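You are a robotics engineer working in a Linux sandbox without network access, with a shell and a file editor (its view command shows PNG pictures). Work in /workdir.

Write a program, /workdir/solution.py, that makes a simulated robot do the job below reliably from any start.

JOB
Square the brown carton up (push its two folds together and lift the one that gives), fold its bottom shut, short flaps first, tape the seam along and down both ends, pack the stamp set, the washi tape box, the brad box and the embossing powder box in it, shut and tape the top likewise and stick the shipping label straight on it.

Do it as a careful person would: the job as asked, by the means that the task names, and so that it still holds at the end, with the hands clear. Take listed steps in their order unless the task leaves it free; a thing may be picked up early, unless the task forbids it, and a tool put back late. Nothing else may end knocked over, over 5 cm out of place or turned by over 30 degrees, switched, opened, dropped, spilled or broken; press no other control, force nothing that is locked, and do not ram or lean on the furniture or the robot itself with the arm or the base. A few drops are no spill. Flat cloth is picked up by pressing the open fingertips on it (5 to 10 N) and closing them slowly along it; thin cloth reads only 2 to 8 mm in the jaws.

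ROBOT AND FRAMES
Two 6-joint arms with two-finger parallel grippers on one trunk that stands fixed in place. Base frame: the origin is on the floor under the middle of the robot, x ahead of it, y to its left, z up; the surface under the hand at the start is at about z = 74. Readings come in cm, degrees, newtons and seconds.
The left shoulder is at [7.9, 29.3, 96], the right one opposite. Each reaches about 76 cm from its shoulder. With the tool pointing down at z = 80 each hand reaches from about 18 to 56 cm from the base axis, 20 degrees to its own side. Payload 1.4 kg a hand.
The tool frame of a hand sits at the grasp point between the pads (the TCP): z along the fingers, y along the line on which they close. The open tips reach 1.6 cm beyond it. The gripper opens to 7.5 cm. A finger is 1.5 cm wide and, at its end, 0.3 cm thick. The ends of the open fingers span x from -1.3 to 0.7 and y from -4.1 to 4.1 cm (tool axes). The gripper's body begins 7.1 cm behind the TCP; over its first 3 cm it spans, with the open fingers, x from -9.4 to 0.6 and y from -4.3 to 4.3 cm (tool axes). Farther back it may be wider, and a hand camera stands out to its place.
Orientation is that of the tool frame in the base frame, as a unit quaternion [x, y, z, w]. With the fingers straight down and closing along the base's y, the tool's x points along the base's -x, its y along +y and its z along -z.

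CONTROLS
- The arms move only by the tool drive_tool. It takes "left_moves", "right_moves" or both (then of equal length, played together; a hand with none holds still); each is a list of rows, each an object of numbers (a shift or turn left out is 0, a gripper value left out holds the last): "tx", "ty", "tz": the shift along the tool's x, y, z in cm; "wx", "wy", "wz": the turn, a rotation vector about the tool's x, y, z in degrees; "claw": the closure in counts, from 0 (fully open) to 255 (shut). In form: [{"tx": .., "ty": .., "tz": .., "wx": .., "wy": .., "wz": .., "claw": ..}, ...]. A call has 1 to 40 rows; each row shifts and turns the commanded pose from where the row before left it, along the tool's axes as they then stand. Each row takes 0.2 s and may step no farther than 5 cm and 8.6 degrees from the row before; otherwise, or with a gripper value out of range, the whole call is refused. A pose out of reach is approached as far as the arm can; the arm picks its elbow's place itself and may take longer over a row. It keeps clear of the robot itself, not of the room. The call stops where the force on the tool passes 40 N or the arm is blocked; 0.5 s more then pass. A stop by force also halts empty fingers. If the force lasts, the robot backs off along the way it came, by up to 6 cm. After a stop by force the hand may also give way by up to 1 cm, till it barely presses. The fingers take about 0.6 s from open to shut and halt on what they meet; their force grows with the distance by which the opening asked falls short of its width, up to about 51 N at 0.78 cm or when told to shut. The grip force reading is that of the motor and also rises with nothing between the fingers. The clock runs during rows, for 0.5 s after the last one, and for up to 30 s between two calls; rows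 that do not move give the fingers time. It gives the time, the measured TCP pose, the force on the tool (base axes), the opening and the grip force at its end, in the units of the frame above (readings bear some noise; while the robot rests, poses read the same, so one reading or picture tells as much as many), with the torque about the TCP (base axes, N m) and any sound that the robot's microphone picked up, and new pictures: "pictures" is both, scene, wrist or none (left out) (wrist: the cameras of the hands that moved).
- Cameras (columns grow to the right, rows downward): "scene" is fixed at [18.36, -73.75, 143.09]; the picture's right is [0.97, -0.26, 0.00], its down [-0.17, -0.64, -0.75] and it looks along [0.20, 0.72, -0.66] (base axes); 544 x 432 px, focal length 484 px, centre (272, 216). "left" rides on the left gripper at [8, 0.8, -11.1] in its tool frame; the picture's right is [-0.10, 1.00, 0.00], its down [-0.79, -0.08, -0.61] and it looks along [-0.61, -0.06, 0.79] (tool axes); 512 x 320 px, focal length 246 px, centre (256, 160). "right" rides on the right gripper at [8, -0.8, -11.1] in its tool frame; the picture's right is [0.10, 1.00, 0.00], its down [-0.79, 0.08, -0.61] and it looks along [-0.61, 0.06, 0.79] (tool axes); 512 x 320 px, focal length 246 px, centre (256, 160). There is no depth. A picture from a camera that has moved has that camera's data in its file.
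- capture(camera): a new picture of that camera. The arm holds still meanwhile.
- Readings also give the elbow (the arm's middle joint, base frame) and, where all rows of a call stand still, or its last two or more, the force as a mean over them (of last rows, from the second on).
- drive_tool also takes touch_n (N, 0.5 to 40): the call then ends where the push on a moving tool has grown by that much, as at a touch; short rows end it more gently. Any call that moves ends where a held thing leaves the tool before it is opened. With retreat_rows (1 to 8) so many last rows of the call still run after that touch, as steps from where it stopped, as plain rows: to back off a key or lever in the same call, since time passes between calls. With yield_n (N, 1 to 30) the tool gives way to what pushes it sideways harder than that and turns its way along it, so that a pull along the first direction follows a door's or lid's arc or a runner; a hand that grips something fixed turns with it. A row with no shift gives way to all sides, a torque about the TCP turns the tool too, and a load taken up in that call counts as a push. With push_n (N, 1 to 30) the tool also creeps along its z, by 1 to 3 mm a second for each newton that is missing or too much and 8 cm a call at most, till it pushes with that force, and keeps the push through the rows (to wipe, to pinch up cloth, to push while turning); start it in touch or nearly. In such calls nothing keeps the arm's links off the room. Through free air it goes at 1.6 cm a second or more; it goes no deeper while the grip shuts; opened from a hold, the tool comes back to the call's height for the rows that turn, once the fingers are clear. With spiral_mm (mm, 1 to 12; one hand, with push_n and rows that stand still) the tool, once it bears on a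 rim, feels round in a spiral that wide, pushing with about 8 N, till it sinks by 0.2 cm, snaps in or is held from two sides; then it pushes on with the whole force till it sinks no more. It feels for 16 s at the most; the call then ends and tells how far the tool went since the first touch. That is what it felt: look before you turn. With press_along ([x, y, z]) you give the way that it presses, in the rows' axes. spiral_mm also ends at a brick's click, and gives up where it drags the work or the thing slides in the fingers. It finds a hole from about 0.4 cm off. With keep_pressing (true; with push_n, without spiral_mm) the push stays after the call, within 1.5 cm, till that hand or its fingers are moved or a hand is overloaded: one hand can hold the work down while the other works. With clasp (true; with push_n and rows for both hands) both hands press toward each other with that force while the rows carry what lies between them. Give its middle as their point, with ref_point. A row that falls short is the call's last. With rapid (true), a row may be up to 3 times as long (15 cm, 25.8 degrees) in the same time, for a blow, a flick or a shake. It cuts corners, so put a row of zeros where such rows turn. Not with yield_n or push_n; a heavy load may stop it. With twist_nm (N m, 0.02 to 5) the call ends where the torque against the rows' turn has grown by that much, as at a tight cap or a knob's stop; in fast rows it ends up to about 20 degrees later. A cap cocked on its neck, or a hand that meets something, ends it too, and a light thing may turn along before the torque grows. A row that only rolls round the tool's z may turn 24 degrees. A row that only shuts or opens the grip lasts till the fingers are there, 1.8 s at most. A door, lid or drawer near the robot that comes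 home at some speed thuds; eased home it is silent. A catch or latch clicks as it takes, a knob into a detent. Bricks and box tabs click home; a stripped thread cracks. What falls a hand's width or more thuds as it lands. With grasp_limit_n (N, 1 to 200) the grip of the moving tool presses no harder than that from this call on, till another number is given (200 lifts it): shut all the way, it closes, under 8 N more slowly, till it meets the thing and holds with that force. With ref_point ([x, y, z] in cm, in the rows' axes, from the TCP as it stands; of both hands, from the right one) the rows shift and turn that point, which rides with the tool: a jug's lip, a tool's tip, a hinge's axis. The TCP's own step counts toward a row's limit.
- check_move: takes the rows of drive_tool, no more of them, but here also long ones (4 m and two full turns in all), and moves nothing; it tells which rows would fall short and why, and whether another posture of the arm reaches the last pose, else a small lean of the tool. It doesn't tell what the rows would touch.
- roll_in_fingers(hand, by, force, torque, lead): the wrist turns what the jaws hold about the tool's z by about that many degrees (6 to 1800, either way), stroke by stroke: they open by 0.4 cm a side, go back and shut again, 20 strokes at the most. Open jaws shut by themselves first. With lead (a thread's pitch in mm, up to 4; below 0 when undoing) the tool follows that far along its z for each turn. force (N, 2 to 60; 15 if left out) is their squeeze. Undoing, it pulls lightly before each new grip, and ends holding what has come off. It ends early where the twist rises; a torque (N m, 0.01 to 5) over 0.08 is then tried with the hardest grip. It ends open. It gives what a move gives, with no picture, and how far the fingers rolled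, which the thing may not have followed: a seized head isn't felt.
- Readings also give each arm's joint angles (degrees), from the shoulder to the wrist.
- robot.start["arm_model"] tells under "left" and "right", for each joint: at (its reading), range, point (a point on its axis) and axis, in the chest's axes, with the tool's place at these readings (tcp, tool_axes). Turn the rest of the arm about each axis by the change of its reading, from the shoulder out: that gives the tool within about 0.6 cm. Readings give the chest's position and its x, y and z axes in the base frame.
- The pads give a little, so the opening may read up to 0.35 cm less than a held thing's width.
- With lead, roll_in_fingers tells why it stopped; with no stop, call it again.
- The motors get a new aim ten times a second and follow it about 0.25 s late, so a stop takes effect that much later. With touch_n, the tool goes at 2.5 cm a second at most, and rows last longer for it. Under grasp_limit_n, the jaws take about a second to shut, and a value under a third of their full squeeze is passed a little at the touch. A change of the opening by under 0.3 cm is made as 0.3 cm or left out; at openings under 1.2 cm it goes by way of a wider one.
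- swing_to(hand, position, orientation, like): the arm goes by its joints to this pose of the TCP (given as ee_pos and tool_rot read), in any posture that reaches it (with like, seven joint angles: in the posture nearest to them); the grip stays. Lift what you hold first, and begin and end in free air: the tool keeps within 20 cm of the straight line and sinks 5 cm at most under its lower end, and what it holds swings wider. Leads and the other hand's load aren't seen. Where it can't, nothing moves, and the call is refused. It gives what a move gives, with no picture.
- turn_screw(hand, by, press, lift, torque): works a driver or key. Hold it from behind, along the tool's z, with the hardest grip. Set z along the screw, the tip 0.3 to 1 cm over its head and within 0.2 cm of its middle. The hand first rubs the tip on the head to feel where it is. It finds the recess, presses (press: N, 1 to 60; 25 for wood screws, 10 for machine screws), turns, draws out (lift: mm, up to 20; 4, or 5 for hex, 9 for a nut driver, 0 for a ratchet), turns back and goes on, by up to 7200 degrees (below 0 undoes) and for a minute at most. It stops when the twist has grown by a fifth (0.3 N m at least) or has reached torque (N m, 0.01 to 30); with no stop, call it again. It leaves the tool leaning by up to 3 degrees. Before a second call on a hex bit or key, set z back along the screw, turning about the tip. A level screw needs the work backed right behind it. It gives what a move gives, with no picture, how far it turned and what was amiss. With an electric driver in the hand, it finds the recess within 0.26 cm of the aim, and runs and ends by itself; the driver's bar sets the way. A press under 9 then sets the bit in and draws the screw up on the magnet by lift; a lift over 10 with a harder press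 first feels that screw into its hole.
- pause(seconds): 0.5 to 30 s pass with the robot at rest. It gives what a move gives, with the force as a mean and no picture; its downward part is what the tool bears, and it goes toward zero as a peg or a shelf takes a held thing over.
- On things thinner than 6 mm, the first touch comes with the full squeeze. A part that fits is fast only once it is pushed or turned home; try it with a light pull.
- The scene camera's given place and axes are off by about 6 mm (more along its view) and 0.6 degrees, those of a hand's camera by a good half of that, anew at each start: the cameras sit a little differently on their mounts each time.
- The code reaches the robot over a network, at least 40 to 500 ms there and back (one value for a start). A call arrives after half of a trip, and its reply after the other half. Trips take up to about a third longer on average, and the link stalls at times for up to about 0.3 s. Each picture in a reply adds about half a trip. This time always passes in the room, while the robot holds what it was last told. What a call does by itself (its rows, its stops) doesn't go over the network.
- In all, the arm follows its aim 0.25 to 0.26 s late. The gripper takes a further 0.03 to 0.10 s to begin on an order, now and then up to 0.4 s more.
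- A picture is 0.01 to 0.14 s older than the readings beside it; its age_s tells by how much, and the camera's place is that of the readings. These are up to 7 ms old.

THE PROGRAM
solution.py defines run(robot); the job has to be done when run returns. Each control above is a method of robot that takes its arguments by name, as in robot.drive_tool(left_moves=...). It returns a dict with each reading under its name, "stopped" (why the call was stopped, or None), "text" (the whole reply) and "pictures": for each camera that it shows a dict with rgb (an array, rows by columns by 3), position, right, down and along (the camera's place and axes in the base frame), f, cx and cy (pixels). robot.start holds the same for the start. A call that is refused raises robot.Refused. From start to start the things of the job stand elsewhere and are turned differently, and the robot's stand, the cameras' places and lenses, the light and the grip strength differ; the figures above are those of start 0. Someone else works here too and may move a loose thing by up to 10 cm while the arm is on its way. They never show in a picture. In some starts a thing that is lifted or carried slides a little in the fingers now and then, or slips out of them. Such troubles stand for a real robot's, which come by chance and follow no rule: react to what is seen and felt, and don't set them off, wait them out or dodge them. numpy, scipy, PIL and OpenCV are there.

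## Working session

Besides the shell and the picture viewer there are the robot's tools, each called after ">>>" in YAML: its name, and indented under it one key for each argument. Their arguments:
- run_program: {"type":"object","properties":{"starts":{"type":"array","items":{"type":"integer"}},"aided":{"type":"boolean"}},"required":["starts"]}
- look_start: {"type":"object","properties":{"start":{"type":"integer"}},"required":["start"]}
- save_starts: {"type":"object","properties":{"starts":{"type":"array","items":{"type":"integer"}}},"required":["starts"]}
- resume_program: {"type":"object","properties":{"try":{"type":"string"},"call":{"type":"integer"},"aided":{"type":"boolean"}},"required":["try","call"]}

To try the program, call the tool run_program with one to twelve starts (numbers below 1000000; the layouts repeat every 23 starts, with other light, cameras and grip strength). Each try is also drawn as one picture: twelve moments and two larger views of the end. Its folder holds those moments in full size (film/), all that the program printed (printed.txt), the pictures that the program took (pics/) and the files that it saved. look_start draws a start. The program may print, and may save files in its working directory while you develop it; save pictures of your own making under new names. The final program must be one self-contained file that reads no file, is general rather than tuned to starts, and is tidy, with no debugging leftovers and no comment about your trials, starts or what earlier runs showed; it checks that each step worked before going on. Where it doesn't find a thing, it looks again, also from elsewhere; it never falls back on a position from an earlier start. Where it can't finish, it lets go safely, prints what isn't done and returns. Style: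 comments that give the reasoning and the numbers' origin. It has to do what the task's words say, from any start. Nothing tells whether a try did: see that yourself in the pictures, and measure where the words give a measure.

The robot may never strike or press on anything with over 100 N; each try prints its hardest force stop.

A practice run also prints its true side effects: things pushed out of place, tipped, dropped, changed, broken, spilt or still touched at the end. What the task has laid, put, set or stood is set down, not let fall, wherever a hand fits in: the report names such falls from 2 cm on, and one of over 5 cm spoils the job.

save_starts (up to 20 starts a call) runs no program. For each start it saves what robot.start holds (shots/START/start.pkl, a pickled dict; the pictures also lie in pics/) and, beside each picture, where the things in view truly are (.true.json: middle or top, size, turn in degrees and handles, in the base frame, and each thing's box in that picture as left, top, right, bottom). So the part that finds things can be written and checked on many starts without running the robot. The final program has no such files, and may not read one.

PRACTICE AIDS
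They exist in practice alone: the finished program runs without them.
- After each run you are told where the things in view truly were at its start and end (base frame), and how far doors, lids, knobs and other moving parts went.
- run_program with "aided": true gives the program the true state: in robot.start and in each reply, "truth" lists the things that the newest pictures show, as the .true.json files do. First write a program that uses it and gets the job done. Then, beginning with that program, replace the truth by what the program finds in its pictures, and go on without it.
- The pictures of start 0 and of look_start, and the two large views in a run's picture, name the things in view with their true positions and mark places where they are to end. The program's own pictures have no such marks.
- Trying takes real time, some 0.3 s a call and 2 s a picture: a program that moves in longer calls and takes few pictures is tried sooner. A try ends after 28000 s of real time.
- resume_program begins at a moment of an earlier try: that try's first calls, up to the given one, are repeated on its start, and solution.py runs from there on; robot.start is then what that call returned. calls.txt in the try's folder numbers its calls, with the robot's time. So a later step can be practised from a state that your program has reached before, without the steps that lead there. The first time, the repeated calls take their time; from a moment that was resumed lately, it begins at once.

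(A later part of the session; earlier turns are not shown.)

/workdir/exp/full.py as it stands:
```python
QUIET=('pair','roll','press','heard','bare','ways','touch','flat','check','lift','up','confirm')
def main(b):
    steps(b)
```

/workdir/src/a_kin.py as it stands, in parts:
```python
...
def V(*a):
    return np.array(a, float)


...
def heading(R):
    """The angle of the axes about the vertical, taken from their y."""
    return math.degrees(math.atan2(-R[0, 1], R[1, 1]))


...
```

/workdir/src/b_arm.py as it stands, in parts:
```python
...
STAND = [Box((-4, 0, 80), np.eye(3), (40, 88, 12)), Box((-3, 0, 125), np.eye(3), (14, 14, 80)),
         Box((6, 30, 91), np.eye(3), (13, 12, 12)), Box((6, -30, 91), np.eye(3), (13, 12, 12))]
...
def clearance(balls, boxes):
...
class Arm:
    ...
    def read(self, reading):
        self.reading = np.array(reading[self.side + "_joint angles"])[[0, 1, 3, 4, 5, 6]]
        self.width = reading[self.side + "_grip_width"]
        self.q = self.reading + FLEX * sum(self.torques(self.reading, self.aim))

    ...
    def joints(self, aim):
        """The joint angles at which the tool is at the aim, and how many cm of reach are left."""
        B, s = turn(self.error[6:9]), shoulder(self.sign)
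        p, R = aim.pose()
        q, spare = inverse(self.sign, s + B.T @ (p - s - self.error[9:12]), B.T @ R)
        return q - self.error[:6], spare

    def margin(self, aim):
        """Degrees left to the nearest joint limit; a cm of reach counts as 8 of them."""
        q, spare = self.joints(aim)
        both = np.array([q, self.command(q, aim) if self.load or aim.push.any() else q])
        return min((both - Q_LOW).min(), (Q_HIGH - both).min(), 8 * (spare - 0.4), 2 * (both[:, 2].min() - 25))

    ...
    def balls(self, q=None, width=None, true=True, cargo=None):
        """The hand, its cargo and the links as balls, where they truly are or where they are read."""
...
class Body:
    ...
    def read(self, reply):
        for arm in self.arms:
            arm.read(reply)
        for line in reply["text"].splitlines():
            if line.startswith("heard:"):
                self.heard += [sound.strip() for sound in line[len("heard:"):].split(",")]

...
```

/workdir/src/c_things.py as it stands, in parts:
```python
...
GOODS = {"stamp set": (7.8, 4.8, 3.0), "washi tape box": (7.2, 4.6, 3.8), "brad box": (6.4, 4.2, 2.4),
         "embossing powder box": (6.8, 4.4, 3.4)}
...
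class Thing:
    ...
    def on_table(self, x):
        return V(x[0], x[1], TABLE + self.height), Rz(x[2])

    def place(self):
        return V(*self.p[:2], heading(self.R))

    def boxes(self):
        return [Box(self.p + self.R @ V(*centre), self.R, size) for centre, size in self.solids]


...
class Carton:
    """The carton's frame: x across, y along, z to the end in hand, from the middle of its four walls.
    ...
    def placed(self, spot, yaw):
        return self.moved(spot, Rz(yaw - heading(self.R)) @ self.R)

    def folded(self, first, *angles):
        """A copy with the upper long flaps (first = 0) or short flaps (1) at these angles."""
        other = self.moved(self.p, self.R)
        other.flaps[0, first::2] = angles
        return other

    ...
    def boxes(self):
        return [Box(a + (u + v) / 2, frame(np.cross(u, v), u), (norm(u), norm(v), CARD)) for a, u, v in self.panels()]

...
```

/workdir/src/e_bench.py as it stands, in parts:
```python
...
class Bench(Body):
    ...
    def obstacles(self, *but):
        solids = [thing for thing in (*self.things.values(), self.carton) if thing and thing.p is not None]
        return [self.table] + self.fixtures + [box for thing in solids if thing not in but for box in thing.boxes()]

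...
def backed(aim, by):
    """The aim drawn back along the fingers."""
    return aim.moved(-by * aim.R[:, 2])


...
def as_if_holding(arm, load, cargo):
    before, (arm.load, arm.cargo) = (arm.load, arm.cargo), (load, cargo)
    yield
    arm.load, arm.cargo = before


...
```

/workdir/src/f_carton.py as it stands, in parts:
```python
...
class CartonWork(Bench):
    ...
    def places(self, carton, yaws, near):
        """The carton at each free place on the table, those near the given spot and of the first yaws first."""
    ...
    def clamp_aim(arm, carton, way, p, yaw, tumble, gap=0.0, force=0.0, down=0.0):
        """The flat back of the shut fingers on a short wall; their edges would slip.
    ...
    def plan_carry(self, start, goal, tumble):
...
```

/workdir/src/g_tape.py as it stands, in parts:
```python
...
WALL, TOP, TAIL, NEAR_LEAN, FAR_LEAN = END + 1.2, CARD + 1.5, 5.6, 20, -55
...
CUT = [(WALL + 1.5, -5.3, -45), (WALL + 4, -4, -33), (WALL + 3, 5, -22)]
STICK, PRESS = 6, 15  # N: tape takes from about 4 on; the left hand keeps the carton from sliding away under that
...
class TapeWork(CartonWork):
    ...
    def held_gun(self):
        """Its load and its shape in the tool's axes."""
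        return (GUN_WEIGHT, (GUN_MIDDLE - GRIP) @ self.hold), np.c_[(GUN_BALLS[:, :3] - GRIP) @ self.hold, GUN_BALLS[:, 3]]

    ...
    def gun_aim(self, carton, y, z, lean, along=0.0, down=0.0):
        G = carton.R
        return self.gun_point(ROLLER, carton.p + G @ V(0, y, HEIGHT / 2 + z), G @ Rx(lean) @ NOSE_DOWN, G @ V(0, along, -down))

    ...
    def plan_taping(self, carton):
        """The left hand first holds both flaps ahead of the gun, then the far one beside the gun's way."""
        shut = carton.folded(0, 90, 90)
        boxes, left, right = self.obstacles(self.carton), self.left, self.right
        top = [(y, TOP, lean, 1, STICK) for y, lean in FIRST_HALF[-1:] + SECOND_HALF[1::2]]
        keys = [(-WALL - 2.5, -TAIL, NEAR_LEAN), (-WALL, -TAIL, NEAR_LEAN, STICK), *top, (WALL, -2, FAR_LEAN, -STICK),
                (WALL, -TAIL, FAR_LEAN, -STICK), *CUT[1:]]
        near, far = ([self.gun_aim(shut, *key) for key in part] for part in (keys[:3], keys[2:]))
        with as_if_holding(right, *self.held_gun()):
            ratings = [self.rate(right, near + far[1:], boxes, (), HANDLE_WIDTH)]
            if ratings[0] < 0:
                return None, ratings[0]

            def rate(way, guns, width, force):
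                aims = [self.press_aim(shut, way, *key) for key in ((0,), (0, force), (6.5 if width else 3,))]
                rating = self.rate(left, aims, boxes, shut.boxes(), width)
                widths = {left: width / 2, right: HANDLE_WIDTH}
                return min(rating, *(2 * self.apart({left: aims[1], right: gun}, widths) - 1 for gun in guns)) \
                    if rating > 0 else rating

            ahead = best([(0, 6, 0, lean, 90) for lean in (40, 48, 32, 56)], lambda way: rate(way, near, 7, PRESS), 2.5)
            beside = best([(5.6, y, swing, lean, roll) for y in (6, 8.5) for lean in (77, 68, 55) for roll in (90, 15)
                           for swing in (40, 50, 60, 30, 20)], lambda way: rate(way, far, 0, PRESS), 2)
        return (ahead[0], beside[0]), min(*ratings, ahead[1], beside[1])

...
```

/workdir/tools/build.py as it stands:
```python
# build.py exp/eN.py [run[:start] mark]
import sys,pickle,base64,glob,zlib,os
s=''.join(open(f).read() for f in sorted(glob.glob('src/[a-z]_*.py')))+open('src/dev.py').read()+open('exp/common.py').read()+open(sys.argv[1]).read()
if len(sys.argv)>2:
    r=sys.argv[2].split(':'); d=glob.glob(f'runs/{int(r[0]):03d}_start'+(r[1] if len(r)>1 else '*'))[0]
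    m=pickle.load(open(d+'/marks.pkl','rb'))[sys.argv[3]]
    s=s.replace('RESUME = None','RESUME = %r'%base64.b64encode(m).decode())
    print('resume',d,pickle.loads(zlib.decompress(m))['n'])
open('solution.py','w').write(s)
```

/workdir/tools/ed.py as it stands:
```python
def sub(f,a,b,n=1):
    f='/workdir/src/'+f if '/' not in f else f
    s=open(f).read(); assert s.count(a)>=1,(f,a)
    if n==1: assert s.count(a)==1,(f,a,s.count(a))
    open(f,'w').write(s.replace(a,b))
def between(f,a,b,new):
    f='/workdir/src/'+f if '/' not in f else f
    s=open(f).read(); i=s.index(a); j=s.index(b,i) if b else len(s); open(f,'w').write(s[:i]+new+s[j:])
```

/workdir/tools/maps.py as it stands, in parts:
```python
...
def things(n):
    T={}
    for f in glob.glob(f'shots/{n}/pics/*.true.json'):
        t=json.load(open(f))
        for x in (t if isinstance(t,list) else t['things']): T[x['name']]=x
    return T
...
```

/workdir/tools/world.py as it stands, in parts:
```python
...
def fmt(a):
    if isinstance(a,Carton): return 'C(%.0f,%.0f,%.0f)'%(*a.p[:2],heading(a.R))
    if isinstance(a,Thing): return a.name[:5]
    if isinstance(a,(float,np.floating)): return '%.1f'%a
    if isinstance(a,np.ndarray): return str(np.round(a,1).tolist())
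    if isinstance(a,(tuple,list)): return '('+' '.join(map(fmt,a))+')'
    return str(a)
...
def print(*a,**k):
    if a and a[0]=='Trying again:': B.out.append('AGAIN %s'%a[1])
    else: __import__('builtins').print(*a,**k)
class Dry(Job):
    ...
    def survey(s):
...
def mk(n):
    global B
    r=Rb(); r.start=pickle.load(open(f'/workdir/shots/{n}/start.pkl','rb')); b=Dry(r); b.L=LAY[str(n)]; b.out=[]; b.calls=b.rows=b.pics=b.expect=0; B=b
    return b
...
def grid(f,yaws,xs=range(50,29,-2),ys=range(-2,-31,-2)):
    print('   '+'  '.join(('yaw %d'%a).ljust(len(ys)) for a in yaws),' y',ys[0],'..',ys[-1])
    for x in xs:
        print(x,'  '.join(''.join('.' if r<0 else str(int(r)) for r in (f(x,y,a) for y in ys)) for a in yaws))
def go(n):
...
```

```bash
cd /workdir; export OMP_NUM_THREADS=1 OPENBLAS_NUM_THREADS=1; cat > /tmp/t.py <<'E'
import sys; sys.argv=['x','6']; __name__='m'
exec(open('/workdir/tools/world.py').read())
STOP='shut2'; go(6); b=B; c=b.carton; print(fmt(c),c.flaps,b.gun.place(),b.label.place(),b.L['leaf'],b.near_edge)
g=c.placed((42,-18),35); print(b.plan_taping(g)[1], b.plan_carry(c,g,0))
for arm in b.arms:
  for pl,nm in ((c,'start'),(g,'goal')):
    for way in itertools.product((38,),(15,0,30,45)):
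        aims=[b.clamp_aim(arm,c,way,pl.p,heading(pl.R),0,2)]; aims.append(backed(aims[0],5))
        print(arm.side,nm,way,[round(clearance(np.vstack([arm.balls(arm.joints(a)[0],0) for a in aims]),bx),1) for bx in (b.gun.boxes(),b.label.boxes(),b.fixtures,STAND,c.boxes()[4:8] if pl is c else [])],round(min(arm.margin(a) for a in aims)))
print(clearance(g.balls(),b.fixtures),clearance(g.balls(),b.gun.boxes()),clearance(g.balls(),b.label.boxes()))
print([(fmt(p),round(b.plan_taping(p)[1],1),round(b.plan_carry(c,p,0)[1],1)) for p in itertools.islice(b.places(c,(35,28,42,20),V(43,-18)),12)])
E
python /tmp/t.py
```

```text
C(40,-22,15) [[54. 88. 54. 88.]
 [90. 88. 90. 88.]] [ 44.23 -44.84  50.  ] [57.8 22.3 -4. ] 61.5 21
-1.0260295932980399 ({<m.Arm object at 0x7efc1e5fbe00>: (38, 15), <m.Arm object at 0x7efc1e45d310>: (30, 30)}, np.float64(1.6558836876142673))
left start (38, 15) [np.float64(25.8), np.float64(20.5), np.float64(20.5), np.float64(5.5), np.float64(3.9)] 56
left start (38, 0) [np.float64(25.8), np.float64(18.1), np.float64(18.5), np.float64(5.1), np.float64(4.1)] 56
left start (38, 30) [np.float64(25.8), np.float64(22.6), np.float64(22.9), np.float64(1.5), np.float64(3.8)] 48
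left start (38, 45) [np.float64(25.8), np.float64(24.9), np.float64(24.2), np.float64(-0.2), np.float64(3.8)] 41
left goal (38, 15) [np.float64(28.4), np.float64(22.1), np.float64(24.9), np.float64(2.7), 99.0] 39
left goal (38, 0) [np.float64(28.4), np.float64(20.3), np.float64(22.5), np.float64(5.5), 99.0] 36
left goal (38, 30) [np.float64(28.4), np.float64(24.3), np.float64(26.2), np.float64(-1.0), 99.0] 43
left goal (38, 45) [np.float64(28.5), np.float64(26.9), np.float64(26.4), np.float64(-3.4), 99.0] 45
right start (38, 15) [np.float64(0.6), np.float64(51.1), np.float64(14.5), np.float64(4.6), np.float64(3.9)] 13
right start (38, 0) [np.float64(0.2), np.float64(50.8), np.float64(12.4), np.float64(3.9), np.float64(4.1)] -7
right start (38, 30) [np.float64(0.7), np.float64(51.1), np.float64(16.8), np.float64(5.2), np.float64(3.8)] 27
right start (38, 45) [np.float64(0.6), np.float64(51.2), np.float64(18.1), np.float64(5.6), np.float64(3.8)] 32
right goal (38, 15) [np.float64(3.1), np.float64(42.9), np.float64(5.6), np.float64(4.2), 99.0] -22
right goal (38, 0) [np.float64(3.6), np.float64(41.2), np.float64(3.9), np.float64(4.4), 99.0] -50
right goal (38, 30) [np.float64(1.9), np.float64(44.2), np.float64(8.1), np.float64(4.2), 99.0] 0
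right goal (38, 45) [np.float64(-1.6), np.float64(44.3), np.float64(10.6), np.float64(4.3), 99.0] 12
8.087819718716023 5.076020366515513 25.147881443678884
[('C(42,-18,35)', np.float64(-1.0), np.float64(1.7)), ('C(44,-18,35)', np.float64(-0.1), np.float64(1.7)), ('C(42,-20,35)', np.float64(-0.5), np.float64(1.7)), ('C(42,-16,35)', np.float64(-0.0), np.float64(1.7)), ('C(44,-20,35)', np.float64(-1.6), np.float64(1.7)), ('C(44,-16,35)', np.float64(-1.3), np.float64(1.7)), ('C(42,-18,28)', np.float64(-0.3), np.float64(1.7)), ('C(44,-18,28)', np.float64(-0.2), np.float64(1.7)), ('C(42,-20,28)', np.float64(-0.5), np.float64(1.7)), ('C(42,-16,28)', np.float64(-1.2), np.float64(1.7)), ('C(44,-20,28)', np.float64(-1.6), np.float64(1.7)), ('C(44,-16,28)', np.float64(-0.6), np.float64(1.7))]
```

```bash
cd /workdir; export OMP_NUM_THREADS=1 OPENBLAS_NUM_THREADS=1; python - <<'E'
exec(open('tools/ed.py').read())
sub('g_tape.py',"boxes, left, right = self.obstacles(self.carton), self.left, self.right","boxes, left, right = self.obstacles(self.carton, self.gun), self.left, self.right")
E
cat > /tmp/t.py <<'E'
import sys; sys.argv=['x','6']; __name__='m'
exec(open('/workdir/tools/world.py').read())
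b=mk(6); b.survey()
for n in GOODS: b.things[n].p=None
b.gun.p,b.gun.R=b.gun.on_table(V(44.2,-44.8,50))
c=Carton(O,np.eye(3)); c.flaps[:]=((54,88,54,88),(90,88,90,88)); b.carton=c=c.placed((40,-22),15)
grid(lambda x,y,a:b.plan_taping(c.placed((x,y),a))[1],(20,28,35,42),range(50,37,-2),range(-8,-33,-2))
g=c.placed((42,-18),35); shut=g.folded(0,90,90)
print(b.plan_taping(g))
with as_if_holding(b.right,*b.held_gun()):
  for key in [(-WALL - 2.5, -TAIL, NEAR_LEAN), (-WALL, -TAIL, NEAR_LEAN, STICK),(-3.5,TOP,5,1,6),(3,TOP,-15,1,6),(9.5,TOP,-55,1,6),(WALL, -2, FAR_LEAN, -STICK),(WALL, -TAIL, FAR_LEAN, -STICK), *CUT[1:]]:
    a=b.gun_aim(shut,*key); B_=b.right.balls(b.right.joints(a)[0],2.1); print(key,round(b.right.margin(a)),[round(clearance(B_,x),1) for x in ([b.table],b.fixtures,STAND)])
E
python /tmp/t.py
```

```text
   yaw 20         yaw 28         yaw 35         yaw 42         y -8 .. -32
50 .............  .........132.  ...1113223...  ......0......
48 ...........0.  ........01222  ....0223442..  ....1233.....
46 ............1  ......0012223  .....0243333.  ....024332...
44 ...........00  .......122223  ......1342332  .....233321..
42 ............1  .......022232  ......0233322  ......00121..
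40 ..........001  ........13332  .......000121  .............
38 .........0122  ........01112  .............  .............
(None, np.float64(-1.0260295932980514))
(-14.049999999999999, -5.6, 20) 25 [np.float64(3.0), np.float64(7.9), np.float64(6.4)]
(-11.549999999999999, -5.6, 20, 6) 18 [np.float64(3.1), np.float64(8.7), np.float64(6.8)]
(-3.5, 1.85, 5, 1, 6) 47 [np.float64(10.5), np.float64(16.7), np.float64(8.0)]
(3, 1.85, -15, 1, 6) 41 [np.float64(10.5), np.float64(20.7), np.float64(6.8)]
(9.5, 1.85, -55, 1, 6) 30 [np.float64(10.5), np.float64(24.2), np.float64(2.7)]
(11.549999999999999, -2, -55, -6) 18 [np.float64(6.6), np.float64(24.3), np.float64(1.7)]
(11.549999999999999, -5.6, -55, -6) 18 [np.float64(3.0), np.float64(23.9), np.float64(-0.4)]
(15.549999999999999, -4, -33) 38 [np.float64(4.6), np.float64(26.1), np.float64(4.3)]
(14.549999999999999, 5, -22) 52 [np.float64(13.6), np.float64(28.0), np.float64(7.4)]
```

```bash
cd /workdir; export OMP_NUM_THREADS=1 OPENBLAS_NUM_THREADS=1
python tools/world.py 6 | cut -c1-300; python tools/build.py exp/full.py; cat tools/out.sh
```

```text
6 ok 37s calls 472 rows 4221 pics 142 | drag C(36,-16,0) | bring -0.4 C(40,-16,-5) 2.5 | bring -44.5 C(40,-14,15) 2.7 | bring -0.2 C(42,-18,35) 2.2 | bring -0.4 C(40,-14,-5) 3.4 | bring 0.3 C(40,-22,15) 2.1 | bring -4.9 C(42,-22,35) 2.7
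#!/bin/bash
d=$(ls -d /workdir/runs/* | tail -1); [ -n "$1" ] && d=$(ls -d /workdir/runs/$(printf %03d $((10#${1%%:*})))_start$([[ $1 == *:* ]] && echo ${1##*:} || echo "*") | tail -1)
grep -v "^[ .]*$" $d/log.txt | cut -c1-${2:-190}
```

>>> run_program:
  starts: [13,15,2,5]
  aided: true

```text
start 13: the program ran to its end; ended at 1551 s after 716 calls; force stops 1, the hardest at 40 N; side effects: none; picture: runs/097_start13/film.png
truly, at the start (base frame, cm): brown carton middle [36.8, -6.3, 74.2], turned -91.0 degrees; stamp set middle [31.6, 10.8, 75.5], turned -42.0 degrees; brown carton inside top [32.6, -6.2, 81.3], turned -91.0 degrees; washi tape box middle [28.4, 20.3, 75.9], turned 1.0 degrees; brad box middle [46.5, 8.0, 75.2], turned 86.0 degrees; embossing powder box middle [46.3, 18.0, 75.7], turned 12.0 degrees; shipping label middle [56.2, 17.2, 81.5], turned -87.0 degrees; brown carton left bottom flap middle [28.9, -3.1, 74.8], turned to 0.0 degrees (shut 90.0, open 0.0); brown carton front bottom flap middle [28.4, -6.1, 74.2], turned to 0.0 degrees (shut 90.0, open 0.0); brown carton back bottom flap middle [28.1, -20.1, 75.1], turned to 0.0 degrees (shut 90.0, open 0.0); brown carton left wall middle [36.9, -3.3, 74.8], turned to 2.0 degrees (shut 90.0, open 0.0); brown carton right bottom flap middle [28.4, -23.1, 74.4], turned to -0.0 degrees (shut 90.0, open 0.0); brown carton back wall middle [36.5, -20.3, 75.1], turned to 178.0 degrees (shut 90.0, open 0.0); brown carton right wall middle [36.4, -23.3, 74.4], turned to 2.0 degrees (shut 90.0, open 0.0); brown carton left top flap middle [44.9, -3.5, 74.8], turned to 0.0 degrees (shut 90.0, open 0.0); brown carton front top flap middle [45.2, -6.5, 74.2], turned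 to 0.0 degrees (shut 90.0, open 0.0)
truly, at the end (base frame, cm): brown carton middle [43.4, -12.8, 79.0], turned -93.0 degrees; stamp set middle [39.6, -17.7, 76.2], turned -93.0 degrees; brown carton inside top [36.3, -12.4, 74.8], turned -93.0 degrees; washi tape box middle [33.6, -10.7, 76.5], turned 90.0 degrees; brad box middle [30.9, 15.1, 77.2], turned 8.0 degrees; embossing powder box middle [46.3, 18.0, 75.7], turned 12.0 degrees; shipping label middle [56.2, 17.2, 81.5], turned -87.0 degrees; brown carton left wall middle [36.7, -2.4, 79.0], turned to 88.9 degrees (shut 90.0, open 0.0); brown carton left top flap middle [36.8, -0.9, 86.7], turned to -24.2 degrees (shut 90.0, open 0.0); brown carton left bottom flap middle [36.6, -6.0, 74.5], turned to 89.7 degrees (shut 90.0, open 0.0); brown carton back wall middle [29.1, -12.4, 79.0], turned to 91.1 degrees (shut 90.0, open 0.0); label feeder middle [58.8, 17.3, 77.7], turned -87.0 degrees; brown carton front bottom flap middle [39.9, -12.6, 74.2], turned to 90.0 degrees (shut 90.0, open 0.0); brown carton back top flap middle [29.0, -12.3, 87.4], turned to -1.5 degrees (shut 90.0, open 0.0); brown carton front top flap middle [43.4, -12.8, 87.4], turned to 0.1 degrees (shut 90.0, open 0.0); brown carton right wall middle [35.8, -22.7, 79.0], turned to 88.9 degrees (shut 90.0, open 0.0)
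truly, parts that move: brown carton left bottom flap turns from 90 (shut) to 0 (open) degrees: 0 at the start, 0 to 157.8 on the way, 89.7 at the end; brown carton front bottom flap turns from 90 (shut) to 0 (open) degrees: 0 at the start, -2 to 90.7 on the way, 90 at the end; brown carton back bottom flap turns from 90 (shut) to 0 (open) degrees: 0 at the start, -2.6 to 90.7 on the way, 90 at the end; brown carton left wall turns from 90 (shut) to 0 (open) degrees: 2 at the start, 2 to 135 on the way, 88.9 at the end; brown carton right bottom flap turns from 90 (shut) to 0 (open) degrees: -0 at the start, -0 to 163.6 on the way, 89.7 at the end; brown carton back wall turns from 90 (shut) to 0 (open) degrees: 178 at the start, 45 to 178 on the way, 91.1 at the end; brown carton right wall turns from 90 (shut) to 0 (open) degrees: 2 at the start, 2 to 135 on the way, 88.9 at the end; brown carton left top flap turns from 90 (shut) to 0 (open) degrees: 0 at the start, -52.6 to 1.5 on the way, -24.2 at the end
recover in stamp # 421
recover in brad  # 579
recover in brad  # 643
recover in brad  # 704
FAILED 11 t 40 N (the readings are from after the stop); the commanded pose is now the measured one

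start 15: the program ran to its end; ended at 1111 s after 522 calls; force stops 1, the hardest at 40 N; side effects: tape gun is still touched; picture: runs/097_start15/film.png
truly, at the start (base frame, cm): brown carton middle [47.5, -0.7, 74.2], turned -90.0 degrees; stamp set middle [43.6, 15.5, 75.5], turned 111.0 degrees; brown carton inside top [43.3, -0.7, 81.3], turned -90.0 degrees; washi tape box middle [35.9, 25.4, 75.9], turned 179.0 degrees; brad box middle [66.9, 7.2, 75.2], turned 60.0 degrees; embossing powder box middle [46.1, 27.5, 75.7], turned 161.0 degrees; shipping label middle [66.0, 21.3, 81.5], turned -90.0 degrees; brown carton back bottom flap middle [39.1, -14.7, 75.1], turned to 0.0 degrees (shut 90.0, open 0.0); brown carton front bottom flap middle [39.1, -0.7, 74.2], turned to 0.0 degrees (shut 90.0, open 0.0); brown carton back wall middle [47.5, -14.7, 75.1], turned to 178.0 degrees (shut 90.0, open 0.0); brown carton left bottom flap middle [39.5, 2.3, 74.8], turned to 0.0 degrees (shut 90.0, open 0.0); brown carton left wall middle [47.5, 2.3, 74.8], turned to 2.0 degrees (shut 90.0, open 0.0); brown carton back top flap middle [55.9, -14.7, 75.1], turned to 0.0 degrees (shut 90.0, open 0.0); brown carton front top flap middle [55.9, -0.7, 74.2], turned to 0.0 degrees (shut 90.0, open 0.0); brown carton left top flap middle [55.5, 2.3, 74.8], turned to 0.0 degrees (shut 90.0, open 0.0); red tape gun middle [52.4, -36.8, 76.9], turned 10.0 degrees
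truly, at the end (base frame, cm): brown carton middle [35.4, -14.4, 85.9], turned -56.0 degrees; stamp set middle [43.6, 15.5, 75.5], turned 111.0 degrees; washi tape box middle [35.9, 25.4, 75.9], turned 179.0 degrees; brad box middle [66.9, 7.2, 75.2], turned 60.0 degrees; embossing powder box middle [46.1, 27.5, 75.7], turned 161.0 degrees; shipping label middle [66.0, 21.3, 81.5], turned -90.0 degrees; brown carton back bottom flap middle [44.7, -8.9, 90.7], turned to 90.5 degrees (shut 90.0, open 0.0); brown carton back wall middle [47.7, -6.9, 85.9], turned to 92.8 degrees (shut 90.0, open 0.0); red tape gun middle [51.6, -26.3, 99.9], turned 173.0 degrees; brown carton left bottom flap middle [37.7, -5.2, 90.0], turned to 95.8 degrees (shut 90.0, open 0.0); brown carton front bottom flap middle [38.4, -12.4, 90.7], turned to 90.5 degrees (shut 90.0, open 0.0); brown carton left wall middle [35.9, -2.2, 85.9], turned to 87.2 degrees (shut 90.0, open 0.0); brown carton back top flap middle [47.6, -6.9, 77.5], turned to 1.4 degrees (shut 90.0, open 0.0); brown carton left top flap middle [35.9, -2.3, 77.9], turned to 1.1 degrees (shut 90.0, open 0.0); brown carton front top flap middle [35.4, -14.4, 77.5], turned to -0.3 degrees (shut 90.0, open 0.0); carton leaflet middle [81.9, -7.7, 87.3], turned -90.0 degrees
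truly, parts that move: brown carton back bottom flap turns from 90 (shut) to 0 (open) degrees: 0 at the start, 0 to 90.6 on the way, 90.5 at the end; brown carton front bottom flap turns from 90 (shut) to 0 (open) degrees: 0 at the start, 0 to 90.5 on the way, 90.5 at the end; brown carton back wall turns from 90 (shut) to 0 (open) degrees: 178 at the start, 45 to 178 on the way, 92.8 at the end; brown carton left bottom flap turns from 90 (shut) to 0 (open) degrees: 0 at the start, 0 to 158.3 on the way, 95.8 at the end; brown carton left wall turns from 90 (shut) to 0 (open) degrees: 2 at the start, 2 to 135 on the way, 87.2 at the end; brown carton back top flap turns from 90 (shut) to 0 (open) degrees: 0 at the start, -1.2 to 12.3 on the way, 1.4 at the end; brown carton front top flap turns from 90 (shut) to 0 (open) degrees: 0 at the start, -2.8 to 0.9 on the way, -0.3 at the end; brown carton left top flap turns from 90 (shut) to 0 (open) degrees: 0 at the start, 0 to 3.5 on the way, 1.1 at the end
recover in square # 82
recover in taped1 # 313
recover in taped1 # 369
recover in taped1 # 461
FAILED 5 e arm was blocked (hand on something outside); the commanded pose is now the measured one

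start 2: the program ran to its end; ended at 1081 s after 472 calls; force stops 0; side effects: order box back bottom is still touched; tape gun is still touched; picture: runs/097_start2/film.png
truly, at the start (base frame, cm): stamp set middle [29.1, 4.6, 75.5], turned 161.0 degrees; brown carton inside top [25.3, -15.5, 81.3], turned -68.0 degrees; washi tape box middle [23.1, 16.6, 75.9], turned -5.0 degrees; brad box middle [41.5, 8.3, 75.2], turned -69.0 degrees; embossing powder box middle [49.5, -10.8, 75.7], turned -55.0 degrees; shipping label middle [53.1, 12.2, 81.5], turned -93.0 degrees; brown carton back wall middle [34.5, -26.9, 75.1], turned to 178.0 degrees (shut 90.0, open 0.0); brown carton back top flap middle [42.2, -23.7, 75.1], turned to 0.0 degrees (shut 90.0, open 0.0); brown carton back bottom flap middle [26.7, -30.1, 75.1], turned to 0.0 degrees (shut 90.0, open 0.0); brown carton left wall middle [28.0, -11.1, 74.8], turned to 2.0 degrees (shut 90.0, open 0.0); brown carton front top flap middle [36.9, -10.7, 74.2], turned to 0.0 degrees (shut 90.0, open 0.0); brown carton left top flap middle [35.4, -8.1, 74.8], turned to 0.0 degrees (shut 90.0, open 0.0); brown carton front bottom flap middle [21.4, -17.1, 74.2], turned to 0.0 degrees (shut 90.0, open 0.0); brown carton left bottom flap middle [20.6, -14.2, 74.8], turned to 0.0 degrees (shut 90.0, open 0.0); red tape gun middle [37.4, -46.9, 76.9], turned 10.0 degrees; carton leaflet middle [65.8, -18.4, 87.3], turned -91.0 degrees
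truly, at the end (base frame, cm): brown carton middle [36.1, -23.9, 85.9], turned -54.0 degrees; stamp set middle [28.9, 4.7, 75.5], turned 161.0 degrees; brown carton inside top [41.9, -19.7, 90.1], turned -54.0 degrees; washi tape box middle [23.1, 16.6, 75.9], turned -5.0 degrees; brad box middle [41.5, 8.3, 75.2], turned -69.0 degrees; shipping label middle [53.1, 12.2, 81.5], turned -93.0 degrees; brown carton left bottom flap middle [38.0, -14.6, 90.0], turned to 95.8 degrees (shut 90.0, open 0.0); brown carton back bottom flap middle [45.1, -18.0, 90.7], turned to 90.5 degrees (shut 90.0, open 0.0); red tape gun middle [46.9, -26.7, 105.0], turned 120.0 degrees; brown carton left wall middle [36.1, -11.7, 85.9], turned to 87.5 degrees (shut 90.0, open 0.0); brown carton back wall middle [48.0, -15.9, 85.9], turned to 92.5 degrees (shut 90.0, open 0.0); brown carton front bottom flap middle [39.0, -21.8, 90.7], turned to 90.5 degrees (shut 90.0, open 0.0); brown carton right bottom flap middle [46.1, -25.2, 89.7], turned to 99.8 degrees (shut 90.0, open 0.0); brown carton right wall middle [48.1, -28.1, 85.9], turned to 87.5 degrees (shut 90.0, open 0.0); brown carton front top flap middle [36.1, -23.9, 77.5], turned to -0.1 degrees (shut 90.0, open 0.0); brown carton right top flap middle [48.1, -28.1, 77.9], turned to 0.0 degrees (shut 90.0, open 0.0)
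truly, parts that move: brown carton back wall turns from 90 (shut) to 0 (open) degrees: 178 at the start, 45 to 178 on the way, 92.5 at the end; brown carton back top flap turns from 90 (shut) to 0 (open) degrees: 0 at the start, 0 to 1.4 on the way, 1.3 at the end; brown carton back bottom flap turns from 90 (shut) to 0 (open) degrees: 0 at the start, -3.3 to 90.6 on the way, 90.5 at the end; brown carton left wall turns from 90 (shut) to 0 (open) degrees: 2 at the start, 2 to 135 on the way, 87.5 at the end; brown carton front top flap turns from 90 (shut) to 0 (open) degrees: 0 at the start, -1.3 to 1.2 on the way, -0.1 at the end; brown carton left top flap turns from 90 (shut) to 0 (open) degrees: 0 at the start, 0 to 1.4 on the way, 1.2 at the end; brown carton front bottom flap turns from 90 (shut) to 0 (open) degrees: 0 at the start, -2.6 to 90.5 on the way, 90.5 at the end; brown carton left bottom flap turns from 90 (shut) to 0 (open) degrees: 0 at the start, 0 to 157.8 on the way, 95.8 at the end
recover in taped1 # 333
recover in taped1 # 388
recover in taped1 # 419
FAILED 5 e arm was blocked (hand on something outside); the commanded pose is now the measured one

start 5: the program ran to its end; ended at 418 s after 185 calls; force stops 4, the hardest at 40 N; side effects: tape gun was pushed out of place; picture: runs/097_start5/film.png
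truly, at the start (base frame, cm): brown carton middle [42.5, -20.8, 74.2], turned -90.0 degrees; stamp set middle [40.9, -5.5, 75.5], turned 5.0 degrees; brown carton inside top [38.3, -20.8, 81.3], turned -90.0 degrees; washi tape box middle [37.2, 6.5, 75.9], turned 82.0 degrees; brad box middle [60.1, -11.7, 75.2], turned 122.0 degrees; embossing powder box middle [51.8, 6.2, 75.7], turned 171.0 degrees; shipping label middle [61.0, 1.2, 81.5], turned -90.0 degrees; brown carton back bottom flap middle [34.1, -34.7, 75.1], turned to 0.0 degrees (shut 90.0, open 0.0); brown carton back wall middle [42.5, -34.7, 75.1], turned to 178.0 degrees (shut 90.0, open 0.0); brown carton front bottom flap middle [34.1, -20.8, 74.2], turned to 0.0 degrees (shut 90.0, open 0.0); brown carton left bottom flap middle [34.5, -17.7, 74.8], turned to 0.0 degrees (shut 90.0, open 0.0); brown carton left wall middle [42.5, -17.7, 74.8], turned to 2.0 degrees (shut 90.0, open 0.0); brown carton back top flap middle [50.9, -34.7, 75.1], turned to 0.0 degrees (shut 90.0, open 0.0); brown carton front top flap middle [50.9, -20.8, 74.2], turned to 0.0 degrees (shut 90.0, open 0.0); brown carton left top flap middle [50.5, -17.7, 74.8], turned to 0.0 degrees (shut 90.0, open 0.0); red tape gun middle [47.4, -56.9, 76.9], turned 10.0 degrees
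truly, at the end (base frame, cm): brown carton middle [36.5, -21.8, 74.2], turned -90.0 degrees; stamp set middle [40.9, -5.5, 75.5], turned 5.0 degrees; brown carton inside top [32.2, -21.8, 81.3], turned -90.0 degrees; washi tape box middle [37.2, 6.5, 75.9], turned 82.0 degrees; brad box middle [60.1, -11.7, 75.2], turned 122.0 degrees; embossing powder box middle [51.8, 6.2, 75.7], turned 171.0 degrees; shipping label middle [61.0, 1.2, 81.5], turned -90.0 degrees; brown carton left wall middle [36.5, -18.8, 74.8], turned to 2.0 degrees (shut 90.0, open 0.0); brown carton left bottom flap middle [28.5, -18.8, 74.8], turned to 0.0 degrees (shut 90.0, open 0.0); brown carton right wall middle [36.5, -38.8, 74.4], turned to 2.0 degrees (shut 90.0, open 0.0); brown carton right bottom flap middle [28.5, -38.8, 74.4], turned to 0.1 degrees (shut 90.0, open 0.0); brown carton front bottom flap middle [28.1, -21.8, 74.2], turned to 0.1 degrees (shut 90.0, open 0.0); brown carton back wall middle [36.5, -35.8, 75.1], turned to 178.0 degrees (shut 90.0, open 0.0); brown carton left top flap middle [44.4, -18.8, 74.8], turned to 0.0 degrees (shut 90.0, open 0.0); brown carton back bottom flap middle [28.1, -35.8, 75.1], turned to 0.0 degrees (shut 90.0, open 0.0); brown carton front top flap middle [44.8, -21.8, 74.2], turned to 0.0 degrees (shut 90.0, open 0.0)
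truly, parts that move: brown carton back bottom flap turns from 90 (shut) to 0 (open) degrees: 0 at the start, 0 to 0 on the way, 0 at the end; brown carton back wall turns from 90 (shut) to 0 (open) degrees: 178 at the start, 178 to 178 on the way, 178 at the end; brown carton front bottom flap turns from 90 (shut) to 0 (open) degrees: 0 at the start, 0 to 0.1 on the way, 0.1 at the end; brown carton left bottom flap turns from 90 (shut) to 0 (open) degrees: 0 at the start, 0 to 0 on the way, 0 at the end; brown carton left wall turns from 90 (shut) to 0 (open) degrees: 2 at the start, 2 to 2 on the way, 2 at the end; brown carton back top flap turns from 90 (shut) to 0 (open) degrees: 0 at the start, 0 to 0 on the way, 0 at the end; brown carton front top flap turns from 90 (shut) to 0 (open) degrees: 0 at the start, 0 to 0 on the way, 0 at the end; brown carton left top flap turns from 90 (shut) to 0 (open) degrees: 0 at the start, 0 to 0 on the way, 0 at the end
recover in square # 122
recover in square # 142
recover in square # 162
FAILED 2 t 40 N (the readings are from after the stop); the commanded pose is now the measured one
```

```bash
cd /workdir; tools/out.sh 097:5 230 | tail -32; echo ======; tools/out.sh 097:2 260 | sed -n '/MARK shut1/,$p' | head -50
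```

```text
#53 leaflet [68.4 -27.6 74.0] 0.014 0.57 
   real 91 s cpu 32 MARK seen 53 t 98.7
#56 stage [48.1 -57.1 10.0] [48.4 -63.7 20.0] 3.1 
#61 seize tape  2.2 [0.3 -0.2 0.3] 
   real 15 s cpu 1 MARK staged 67 t 142.5
#72 watch C(43.3,-27.7,0.1 s2) 0.48 [0.0 0.0 0.0 0.0] true(42.5,-27.8,74.6,-0.0) s2 b:0/-0/0/0 t:0/-0/0/0
#86 watch C(37.9,-28.1,-1.1 s2) 0.46 [0.0 0.0 0.0 0.0] true(39.9,-27.9,74.6,14.7) s2 b:0/-0/0/0 t:0/-0/0/0
#99 watch C(37.9,-27.9,-1.4 s2) 0.37 [0.0 0.0 0.0 0.0] true(39.9,-27.9,74.6,14.7) s2 b:0/-0/0/0 t:0/-0/0/0
#114 watch C(37.3,-28.1,-0.7 s2) 0.4 [0.0 0.0 0.0 0.0] true(39.5,-27.9,74.6,16.9) s2 b:0/-0/0/0 t:0/-0/0/0
   >>#122 ['stopped in row 9 (left hand): the force on the tool passed its limit at 40 N (the readings are from after the stop); the commanded pose is now the measured one']
Trying again: stopped in row 9 (left hand): the force on the tool passed its limit at 40 N (the readings are from after the stop); the commanded pose is now the measured one
#132 watch C(37.3,-28.9,0.1 s2) 0.42 [0.0 0.0 0.0 0.0] true(36.5,-28.7,74.6,-0.3) s2 b:0/0/0/0 t:0/-0/0/0
   >>#142 ['stopped in row 9 (left hand): the force on the tool passed its limit at 40 N (the readings are from after the stop); the commanded pose is now the measured one']
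Trying again: stopped in row 9 (left hand): the force on the tool passed its limit at 40 N (the readings are from after the stop); the commanded pose is now the measured one
#152 watch C(37.3,-28.7,-0.1 s2) 0.42 [0.0 0.0 0.0 0.0] true(36.5,-28.7,74.6,-0.3) s2 b:0/0/0/0 t:0/-0/0/0
   >>#162 ['stopped in row 9 (left hand): the force on the tool passed its limit at 40 N (the readings are from after the stop); the commanded pose is now the measured one']
Trying again: stopped in row 9 (left hand): the force on the tool passed its limit at 40 N (the readings are from after the stop); the commanded pose is now the measured one
#172 watch C(37.4,-28.8,0.3 s2) 0.39 [0.0 0.0 0.0 0.0] true(36.5,-28.8,74.6,-0.0) s2 b:0/0/0/0 t:0/-0/0/0
   >>#182 ['stopped in row 7 (left hand): the force on the tool passed its limit at 40 N (the readings are from after the stop); the commanded pose is now the measured one']
0, 4, -1.5), self.right: start(self.right, 0, 7)}, step=0.25)
    ~~~~~~~~~^^^^^^^^^^^^^^^^^^^^^^^^^^^^^^^^^^^^^^^^^^^^^^^^^^^^^^^^^^^^^^^^^^^^^^^^^^^^^^^^^^^^^^^^^^^^^^^^^^
  File "solution.py", line 404, in move
    self.send(commands, claws, **options)
    ~~~~~~~~~^^^^^^^^^^^^^^^^^^^^^^^^^^^^
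  File "solution.py", line 353, in send
    self.play(poses, claws, **options)
    ~~~~~~~~~^^^^^^^^^^^^^^^^^^^^^^^^^
  File "solution.py", line 380, in play
    raise Stopped(reply["stopped"] or "a pose is out of reach")
<run_path>.Stopped: stopped in row 7 (left hand): the force on the tool passed its limit at 40 N (the readings are from after the stop); the commanded pose is now the measured one
======
   real 208 s cpu 82 MARK shut1 278 t 652.5
#278 bring -0.67 C(42.0,-20.0,35.0 s90) 2.1 
#286 clamp 21.0 ((38 15) (30 45)) [-0.5 0.1 -0.1] [0.0 -0.1 -0.3] 
#287 carried true(42.2,-20.1,87.0,36.4) s88 b:96/100/53/53 t:1/0/0/1
#288 carried true(42.0,-19.9,85.9,35.8) s88 b:96/100/53/53 t:1/0/0/1
#295 watch C(41.7,-19.8,36.1 s90) 0.44 [51.0 99.0 54.0 102.0] true(42.0,-19.9,85.9,35.8) s88 b:96/100/53/53 t:1/0/0/1
#305 seize tape  2.2 [0.1 0.1 -0.1] 
#313 watch C(41.8,-19.5,35.6 s90) 0.39 [51.0 99.0 54.0 102.0] true(42.0,-19.9,85.9,35.8) s88 b:96/100/53/53 t:1/0/0/1
#313 gun 3.8 1.8 3 lateral error 1.07
   >>#324 ['heard: rip']
   >>#325 ['heard: rip']
   >>#326 ['heard: rip']
   >>#328 ['heard: rip']
   >>#329 ['heard: rip']
   >>#330 ['heard: rip']
   >>#333 ['stopped in row 14 (left hand): the arm was blocked (hand on something outside); the commanded pose is now the measured one']
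Trying again: stopped in row 14 (left hand): the arm was blocked (hand on something outside); the commanded pose is now the measured one
   >>#338 ['heard: snap']
#348 watch C(41.9,-19.9,36.2 s90) 0.4 [90.0 99.0 90.0 102.0] true(42.0,-19.9,85.9,36.2) s88 b:96/100/90/91 t:1/0/-0/1
#361 seize tape  2.2 [0.1 -0.1 -0.0] 
#369 watch C(41.6,-19.9,35.4 s90) 0.41 [90.0 99.0 90.0 102.0] true(42.0,-19.9,85.9,36.2) s88 b:96/100/90/91 t:1/0/-0/1
#369 gun -1.2 1.9 3 lateral error -0.75
   >>#380 ['heard: rip']
   >>#381 ['heard: rip']
   >>#383 ['heard: rip']
   >>#384 ['heard: rip']
   >>#385 ['heard: rip']
   >>#388 ['heard: rip', 'stopped in row 14 (left hand): the arm was blocked (hand on something outside); the commanded pose is now the measured one']
Trying again: stopped in row 14 (left hand): the arm was blocked (hand on something outside); the commanded pose is now the measured one
   >>#393 ['heard: snap']
#403 watch C(42.0,-20.1,36.1 s90) 0.38 [90.0 99.0 90.0 102.0] true(42.1,-19.9,85.9,36.2) s88 b:96/100/90/90 t:1/0/-0/1
#403 followed tape  [38.3 -51.2 35.6] 
#417 seize tape  0 [3.1 0.1 4.2] 
Trying again: missed the tape gun
#428 watch C(41.9,-19.9,35.9 s90) 0.39 [90.0 99.0 90.0 102.0] true(42.1,-19.9,85.9,36.2) s88 b:96/100/90/90 t:1/0/-0/1
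#442 seize tape  2.2 [0.0 0.1 -0.4] 
#450 watch C(42.3,-19.5,35.8 s90) 0.33 [90.0 99.0 90.0 102.0] true(42.1,-19.9,85.9,36.2) s88 b:96/100/90/90 t:1/0/-0/1
#450 gun -1.0 1.7 3 lateral error -0.31
   >>#462 ['heard: rip']
   >>#463 ['heard: rip']
   >>#465 ['heard: rip']
   >>#466 ['heard: rip, rip']
   >>#469 ['stopped in row 14 (left hand): the arm was blocked (hand on something outside); the commanded pose is now the measured one']
 File "solution.py", line 2051, in press
    self.move({left: [self.press_aim(carton, way, *key) for key in keys]}, step=0.8)
    ~~~~~~~~~^^^^^^^^^^^^^^^^^^^^^^^^^^^^^^^^^^^^^^^^^^^^^^^^^^^^^^^^^^^^^^^^^^^^^^^
  File "solution.py", line 404, in move
    self.send(commands, claws, **options)
    ~~~~~~~~~^^^^^^^^^^^^^^^^^^^^^^^^^^^^
  File "solution.py", line 353, in send
```

```bash
cd /workdir; ls runs/097_start2; sed -n '329,336p' runs/097_start2/calls.txt | cut -c1-300; grep -h "blocked" runs/*/log.txt runs/*/printed.txt | cut -c1-120 | sort | uniq -c | sort -rn | head -20; tools/out.sh 097:15 200 | grep -v 'heard: rip' | sed -n '/MARK staged/,$p' | head -60
```

```text
calls.txt
film
film.png
log.pkl
log.txt
marks.pkl
pics
printed.txt
solution.py
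329 780.0 s drive_tool
330 782.3 s drive_tool
331 786.0 s drive_tool
332 789.5 s drive_tool
333 793.5 s drive_tool
334 794.4 s drive_tool
335 796.1 s drive_tool
336 798.0 s drive_tool
      4 Trying again: stopped in row 14 (left hand): the arm was blocked (hand on something outside); the commanded pose is now 
      2 FAILED 5 e arm was blocked (hand on something outside); the commanded pose is now the measured one
      2 <run_path>.Stopped: stopped in row 14 (left hand): the arm was blocked (hand on something outside); the commanded pose i
      1 STOP stopped in row 20 (right hand): the arm was blocked (hand on something outside); the commanded pose is now the meas
      1 STOP stopped in row 12 (left hand): the arm was blocked (hand on something outside); the commanded pose is now the measu
      1 STOP stopped in row 11 (left hand): the arm was blocked (hand on something outside); the commanded pose is now the measu
      1 <run_path>.Stopped: stopped in row 7 (left hand): the arm was blocked (hand on something outside); the commanded pose is
      1 <run_path>.Stopped: stopped in row 1 (left hand): the arm was blocked; the commanded pose is now the measured one
      1 <run_path>.Stopped: stopped in row 1 (left hand): the arm was blocked (hand on something outside); the commanded pose is
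      1    >>#680 ['stopped in row 7 (left hand): the arm was blocked (hand on something outside); the commanded pose is now the
      1    >>#519 ['stopped in row 14 (left hand): the arm was blocked (hand on something outside); the commanded pose is now th
      1    >>#469 ['stopped in row 14 (left hand): the arm was blocked (hand on something outside); the commanded pose is now th
      1    >>#39 ['stopped in row 1 (left hand): the arm was blocked (hand on something outside); the commanded pose is now the 
      1    >>#388 ['heard: rip', 'stopped in row 14 (left hand): the arm was blocked (hand on something outside); the commanded 
      1    >>#369 ['stopped in row 14 (left hand): the arm was blocked (hand on something outside); the commanded pose is now th
      1    >>#333 ['stopped in row 14 (left hand): the arm was blocked (hand on something outside); the commanded pose is now th
      1    >>#313 ['stopped in row 14 (left hand): the arm was blocked (hand on something outside); the commanded pose is now th
      1    >>#28 ['stopped in row 1 (left hand): the arm was blocked; the commanded pose is now the measured one']
      1    >> ['stops so far: 3', 'stopped in row 12 (left hand): the arm was blocked (hand on something outside); the commanded
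      1    >> ['stops so far: 2', 'stopped in row 20 (right hand): the arm was blocked (hand on something outside); the commande
   real 16 s cpu 1 MARK staged 67 t 139.3
#72 watch C(46.9,-8.0,-0.2 s2) 0.39 [0.0 0.0 0.0 0.0] true(47.5,-7.8,74.6,-0.0) s2 b:0/-0/0/0 t:0/-0/0/0
   >>#82 ['stopped in row 7 (left hand): the force on the tool passed its limit at 40 N (the readings are from after the stop); the commanded pose is now the measured one']
Trying again: stopped in row 7 (left hand): the force on the tool passed its limit at 40 N (the readings are from after the stop); the commanded pose is now the measured one
#92 watch C(47.0,-8.8,-1.2 s2) 0.42 [0.0 0.0 0.0 0.0] true(47.5,-8.4,74.6,-0.3) s2 b:0/-0/0/0 t:0/0/0/0
#107 over [0.3 2.8 -3.0] [0.5 -1.6 0.9] true(47.9,-2.1,86.6,1.7) s135 b:0/-0/0/0 t:3/0/0/-1
#115 watch C(46.7,-3.6,1.2 s84) 0.37 [0.0 0.0 0.0 0.0] true(47.1,-3.4,81.3,1.4) s85 b:0/-0/0/0 t:1/0/0/-1
   real 120 s cpu 53 MARK square 115 t 251.0
#125 clamp 20.6 ((38 45) (38 55)) [-0.3 0.0 -0.4] [-0.2 0.2 -0.3] 
#126 carried true(38.4,-4.0,88.0,1.4) s90 b:0/-0/0/0 t:1/0/0/-1
#127 carried true(46.5,-3.9,85.9,2.8) s90 b:0/-0/0/0 t:1/0/0/-1
#134 watch C(46.1,-3.9,2.7 s89) 0.39 [0.0 0.0 0.0 0.0] true(46.5,-3.9,85.9,2.8) s89 b:0/-0/0/0 t:1/0/0/2
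   real 41 s cpu 17 MARK up 134 t 305.2
#134 bring -40.2 C(40.0,-14.0,15.0 s89) 3.4 
#143 clamp 20.5 ((38 15) (38 15)) [-0.2 -0.0 -0.2] [0.4 0.2 -0.3] 
#144 carried true(40.3,-13.8,86.3,13.9) s92 b:0/-0/0/0 t:1/0/0/2
#145 carried true(40.5,-13.8,85.9,14.0) s92 b:0/-0/0/0 t:1/0/0/2
#152 watch C(39.6,-14.1,13.4 s92) 0.47 [0.0 0.0 0.0 0.0] true(40.4,-13.8,85.9,13.7) s92 b:0/-0/0/0 t:1/0/0/2
#152 flaps [0.0 0.0 0.0 -3.0] true(40.4,-13.8,85.9,13.7) s92 b:0/-0/0/0 t:1/0/0/2
#196 watch C(39.8,-13.7,13.8 s92) 0.36 [0.0 54.0 0.0 54.0] true(40.3,-13.6,85.9,14.4) s88 b:61/53/0/0 t:1/0/1/1
#196 flaps [-3.0 63.0 0.0 54.0] true(40.3,-13.6,85.9,14.4) s88 b:61/53/0/0 t:1/0/1/1
#206 shorts [-0.1 0.2 0.1] [0.1 -0.7 -0.1] true(40.3,-13.5,85.9,14.5) s88 b:156/157/0/0 t:1/0/1/1
#214 watch C(39.4,-13.2,16.3 s90) 0.32 [-3.0 88.0 0.0 88.0] true(40.0,-13.0,85.9,16.5) s89 b:96/99/0/0 t:1/0/1/1
#214 flaps [-3.0 96.0 0.0 96.0] true(40.0,-13.0,85.9,16.5) s89 b:96/99/0/0 t:1/0/1/1
#255 watch C(39.9,-13.4,16.3 s90) 0.4 [54.0 96.0 54.0 96.0] true(40.7,-13.1,85.9,17.4) s87 b:96/99/53/53 t:1/0/-0/2
#255 flaps [51.0 96.0 54.0 96.0] true(40.7,-13.1,85.9,17.4) s87 b:96/99/53/53 t:1/0/-0/2
   real 205 s cpu 81 MARK shut1 255 t 563.4
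#255 bring -1.0 C(44.0,-18.0,35.0 s90) 2.7 
#265 clamp 20.9 ((38 15) (38 60)) [-0.1 0.1 -0.5] [0.0 -0.1 -0.7] 
#266 carried true(44.7,-17.6,86.8,36.0) s87 b:96/99/53/53 t:1/0/-0/2
#267 carried true(44.7,-17.6,85.9,36.0) s87 b:96/99/53/53 t:1/0/-0/2
#274 watch C(44.0,-17.9,35.8 s90) 0.4 [51.0 96.0 54.0 96.0] true(44.8,-17.7,85.9,36.4) s87 b:96/99/53/53 t:1/0/-0/1
#285 seize tape  2.2 [0.2 -0.0 -0.0] 
#293 watch C(44.1,-17.9,35.4 s90) 0.38 [51.0 96.0 54.0 96.0] true(44.8,-17.7,85.9,36.4) s87 b:96/99/53/53 t:1/0/-0/1
#293 gun 1.0 2.3 3 lateral error -0.08
   >>#313 ['stopped in row 14 (left hand): the arm was blocked (hand on something outside); the commanded pose is now the measured one']
Trying again: stopped in row 14 (left hand): the arm was blocked (hand on something outside); the commanded pose is now the measured one
   >>#318 ['heard: snap']
#328 watch C(44.2,-18.0,34.6 s90) 0.37 [90.0 96.0 90.0 96.0] true(44.9,-17.6,85.9,36.2) s87 b:96/99/90/90 t:1/0/-0/2
#341 seize tape  2.2 [-0.3 -0.1 -0.3] 
#349 watch C(44.1,-17.7,35.0 s90) 0.35 [90.0 96.0 90.0 96.0] true(44.9,-17.6,85.9,36.2) s87 b:96/99/90/90 t:1/0/-0/2
#349 gun 0.75 1.8 3 lateral error -0.23
   >>#369 ['stopped in row 14 (left hand): the arm was blocked (hand on something outside); the commanded pose is now the measured one']
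Trying again: stopped in row 14 (left hand): the arm was blocked (hand on something outside); the commanded pose is now the measured one
   >>#374 ['heard: snap']
#384 watch C(44.1,-17.8,35.1 s90) 0.44 [90.0 96.0 90.0 96.0] true(45.0,-17.6,85.9,36.0) s87 b:96/99/90/90 t:1/0/-0/2
#384 followed tape  [53.3 -41.4 34.5] 
#390 stage [53.1 -41.2 33.1] [52.7 -45.0 39.3] 3.6 
#401 seize tape  2.2 [-0.0 -0.1 1.3] 
#421 seize tape  2.2 [0.2 0.0 0.8] 
#429 watch C(44.2,-17.9,35.2 s90) 0.35 [90.0 96.0 90.0 96.0] true(45.0,-17.6,85.9,36.0) s87 b:96/98/90/90 t:1/0/-0/2
#429 gun 4.4 2.1 3 lateral error 0.92
Trying again: the roller does not find the far rim
   >>#465 ['heard: snap']
#477 watch C(45.3,-17.0,38.1 s90) 0.31 [90.0 96.0 90.0 96.0] true(45.9,-16.6,85.9,39.0) s87 b:96/98/90/90 t:1/0/0/1
#477 followed tape  [52.2 -46.8 37.5] 
#491 seize tape  2.2 [0.3 -0.2 0.6] 
#499 watch C(45.5,-16.4,39.2 s90) 0.31 [90.0 96.0 90.0 96.0] true(45.9,-16.6,85.9,39.0) s87 b:96/98/90/90 t:1/0/0/1
#499 gun 2.0 2.4 3 lateral error 1.22
   >>#519 ['stopped in row 14 (left hand): the arm was blocked (hand on something outside); the commanded pose is now the measured one']
```

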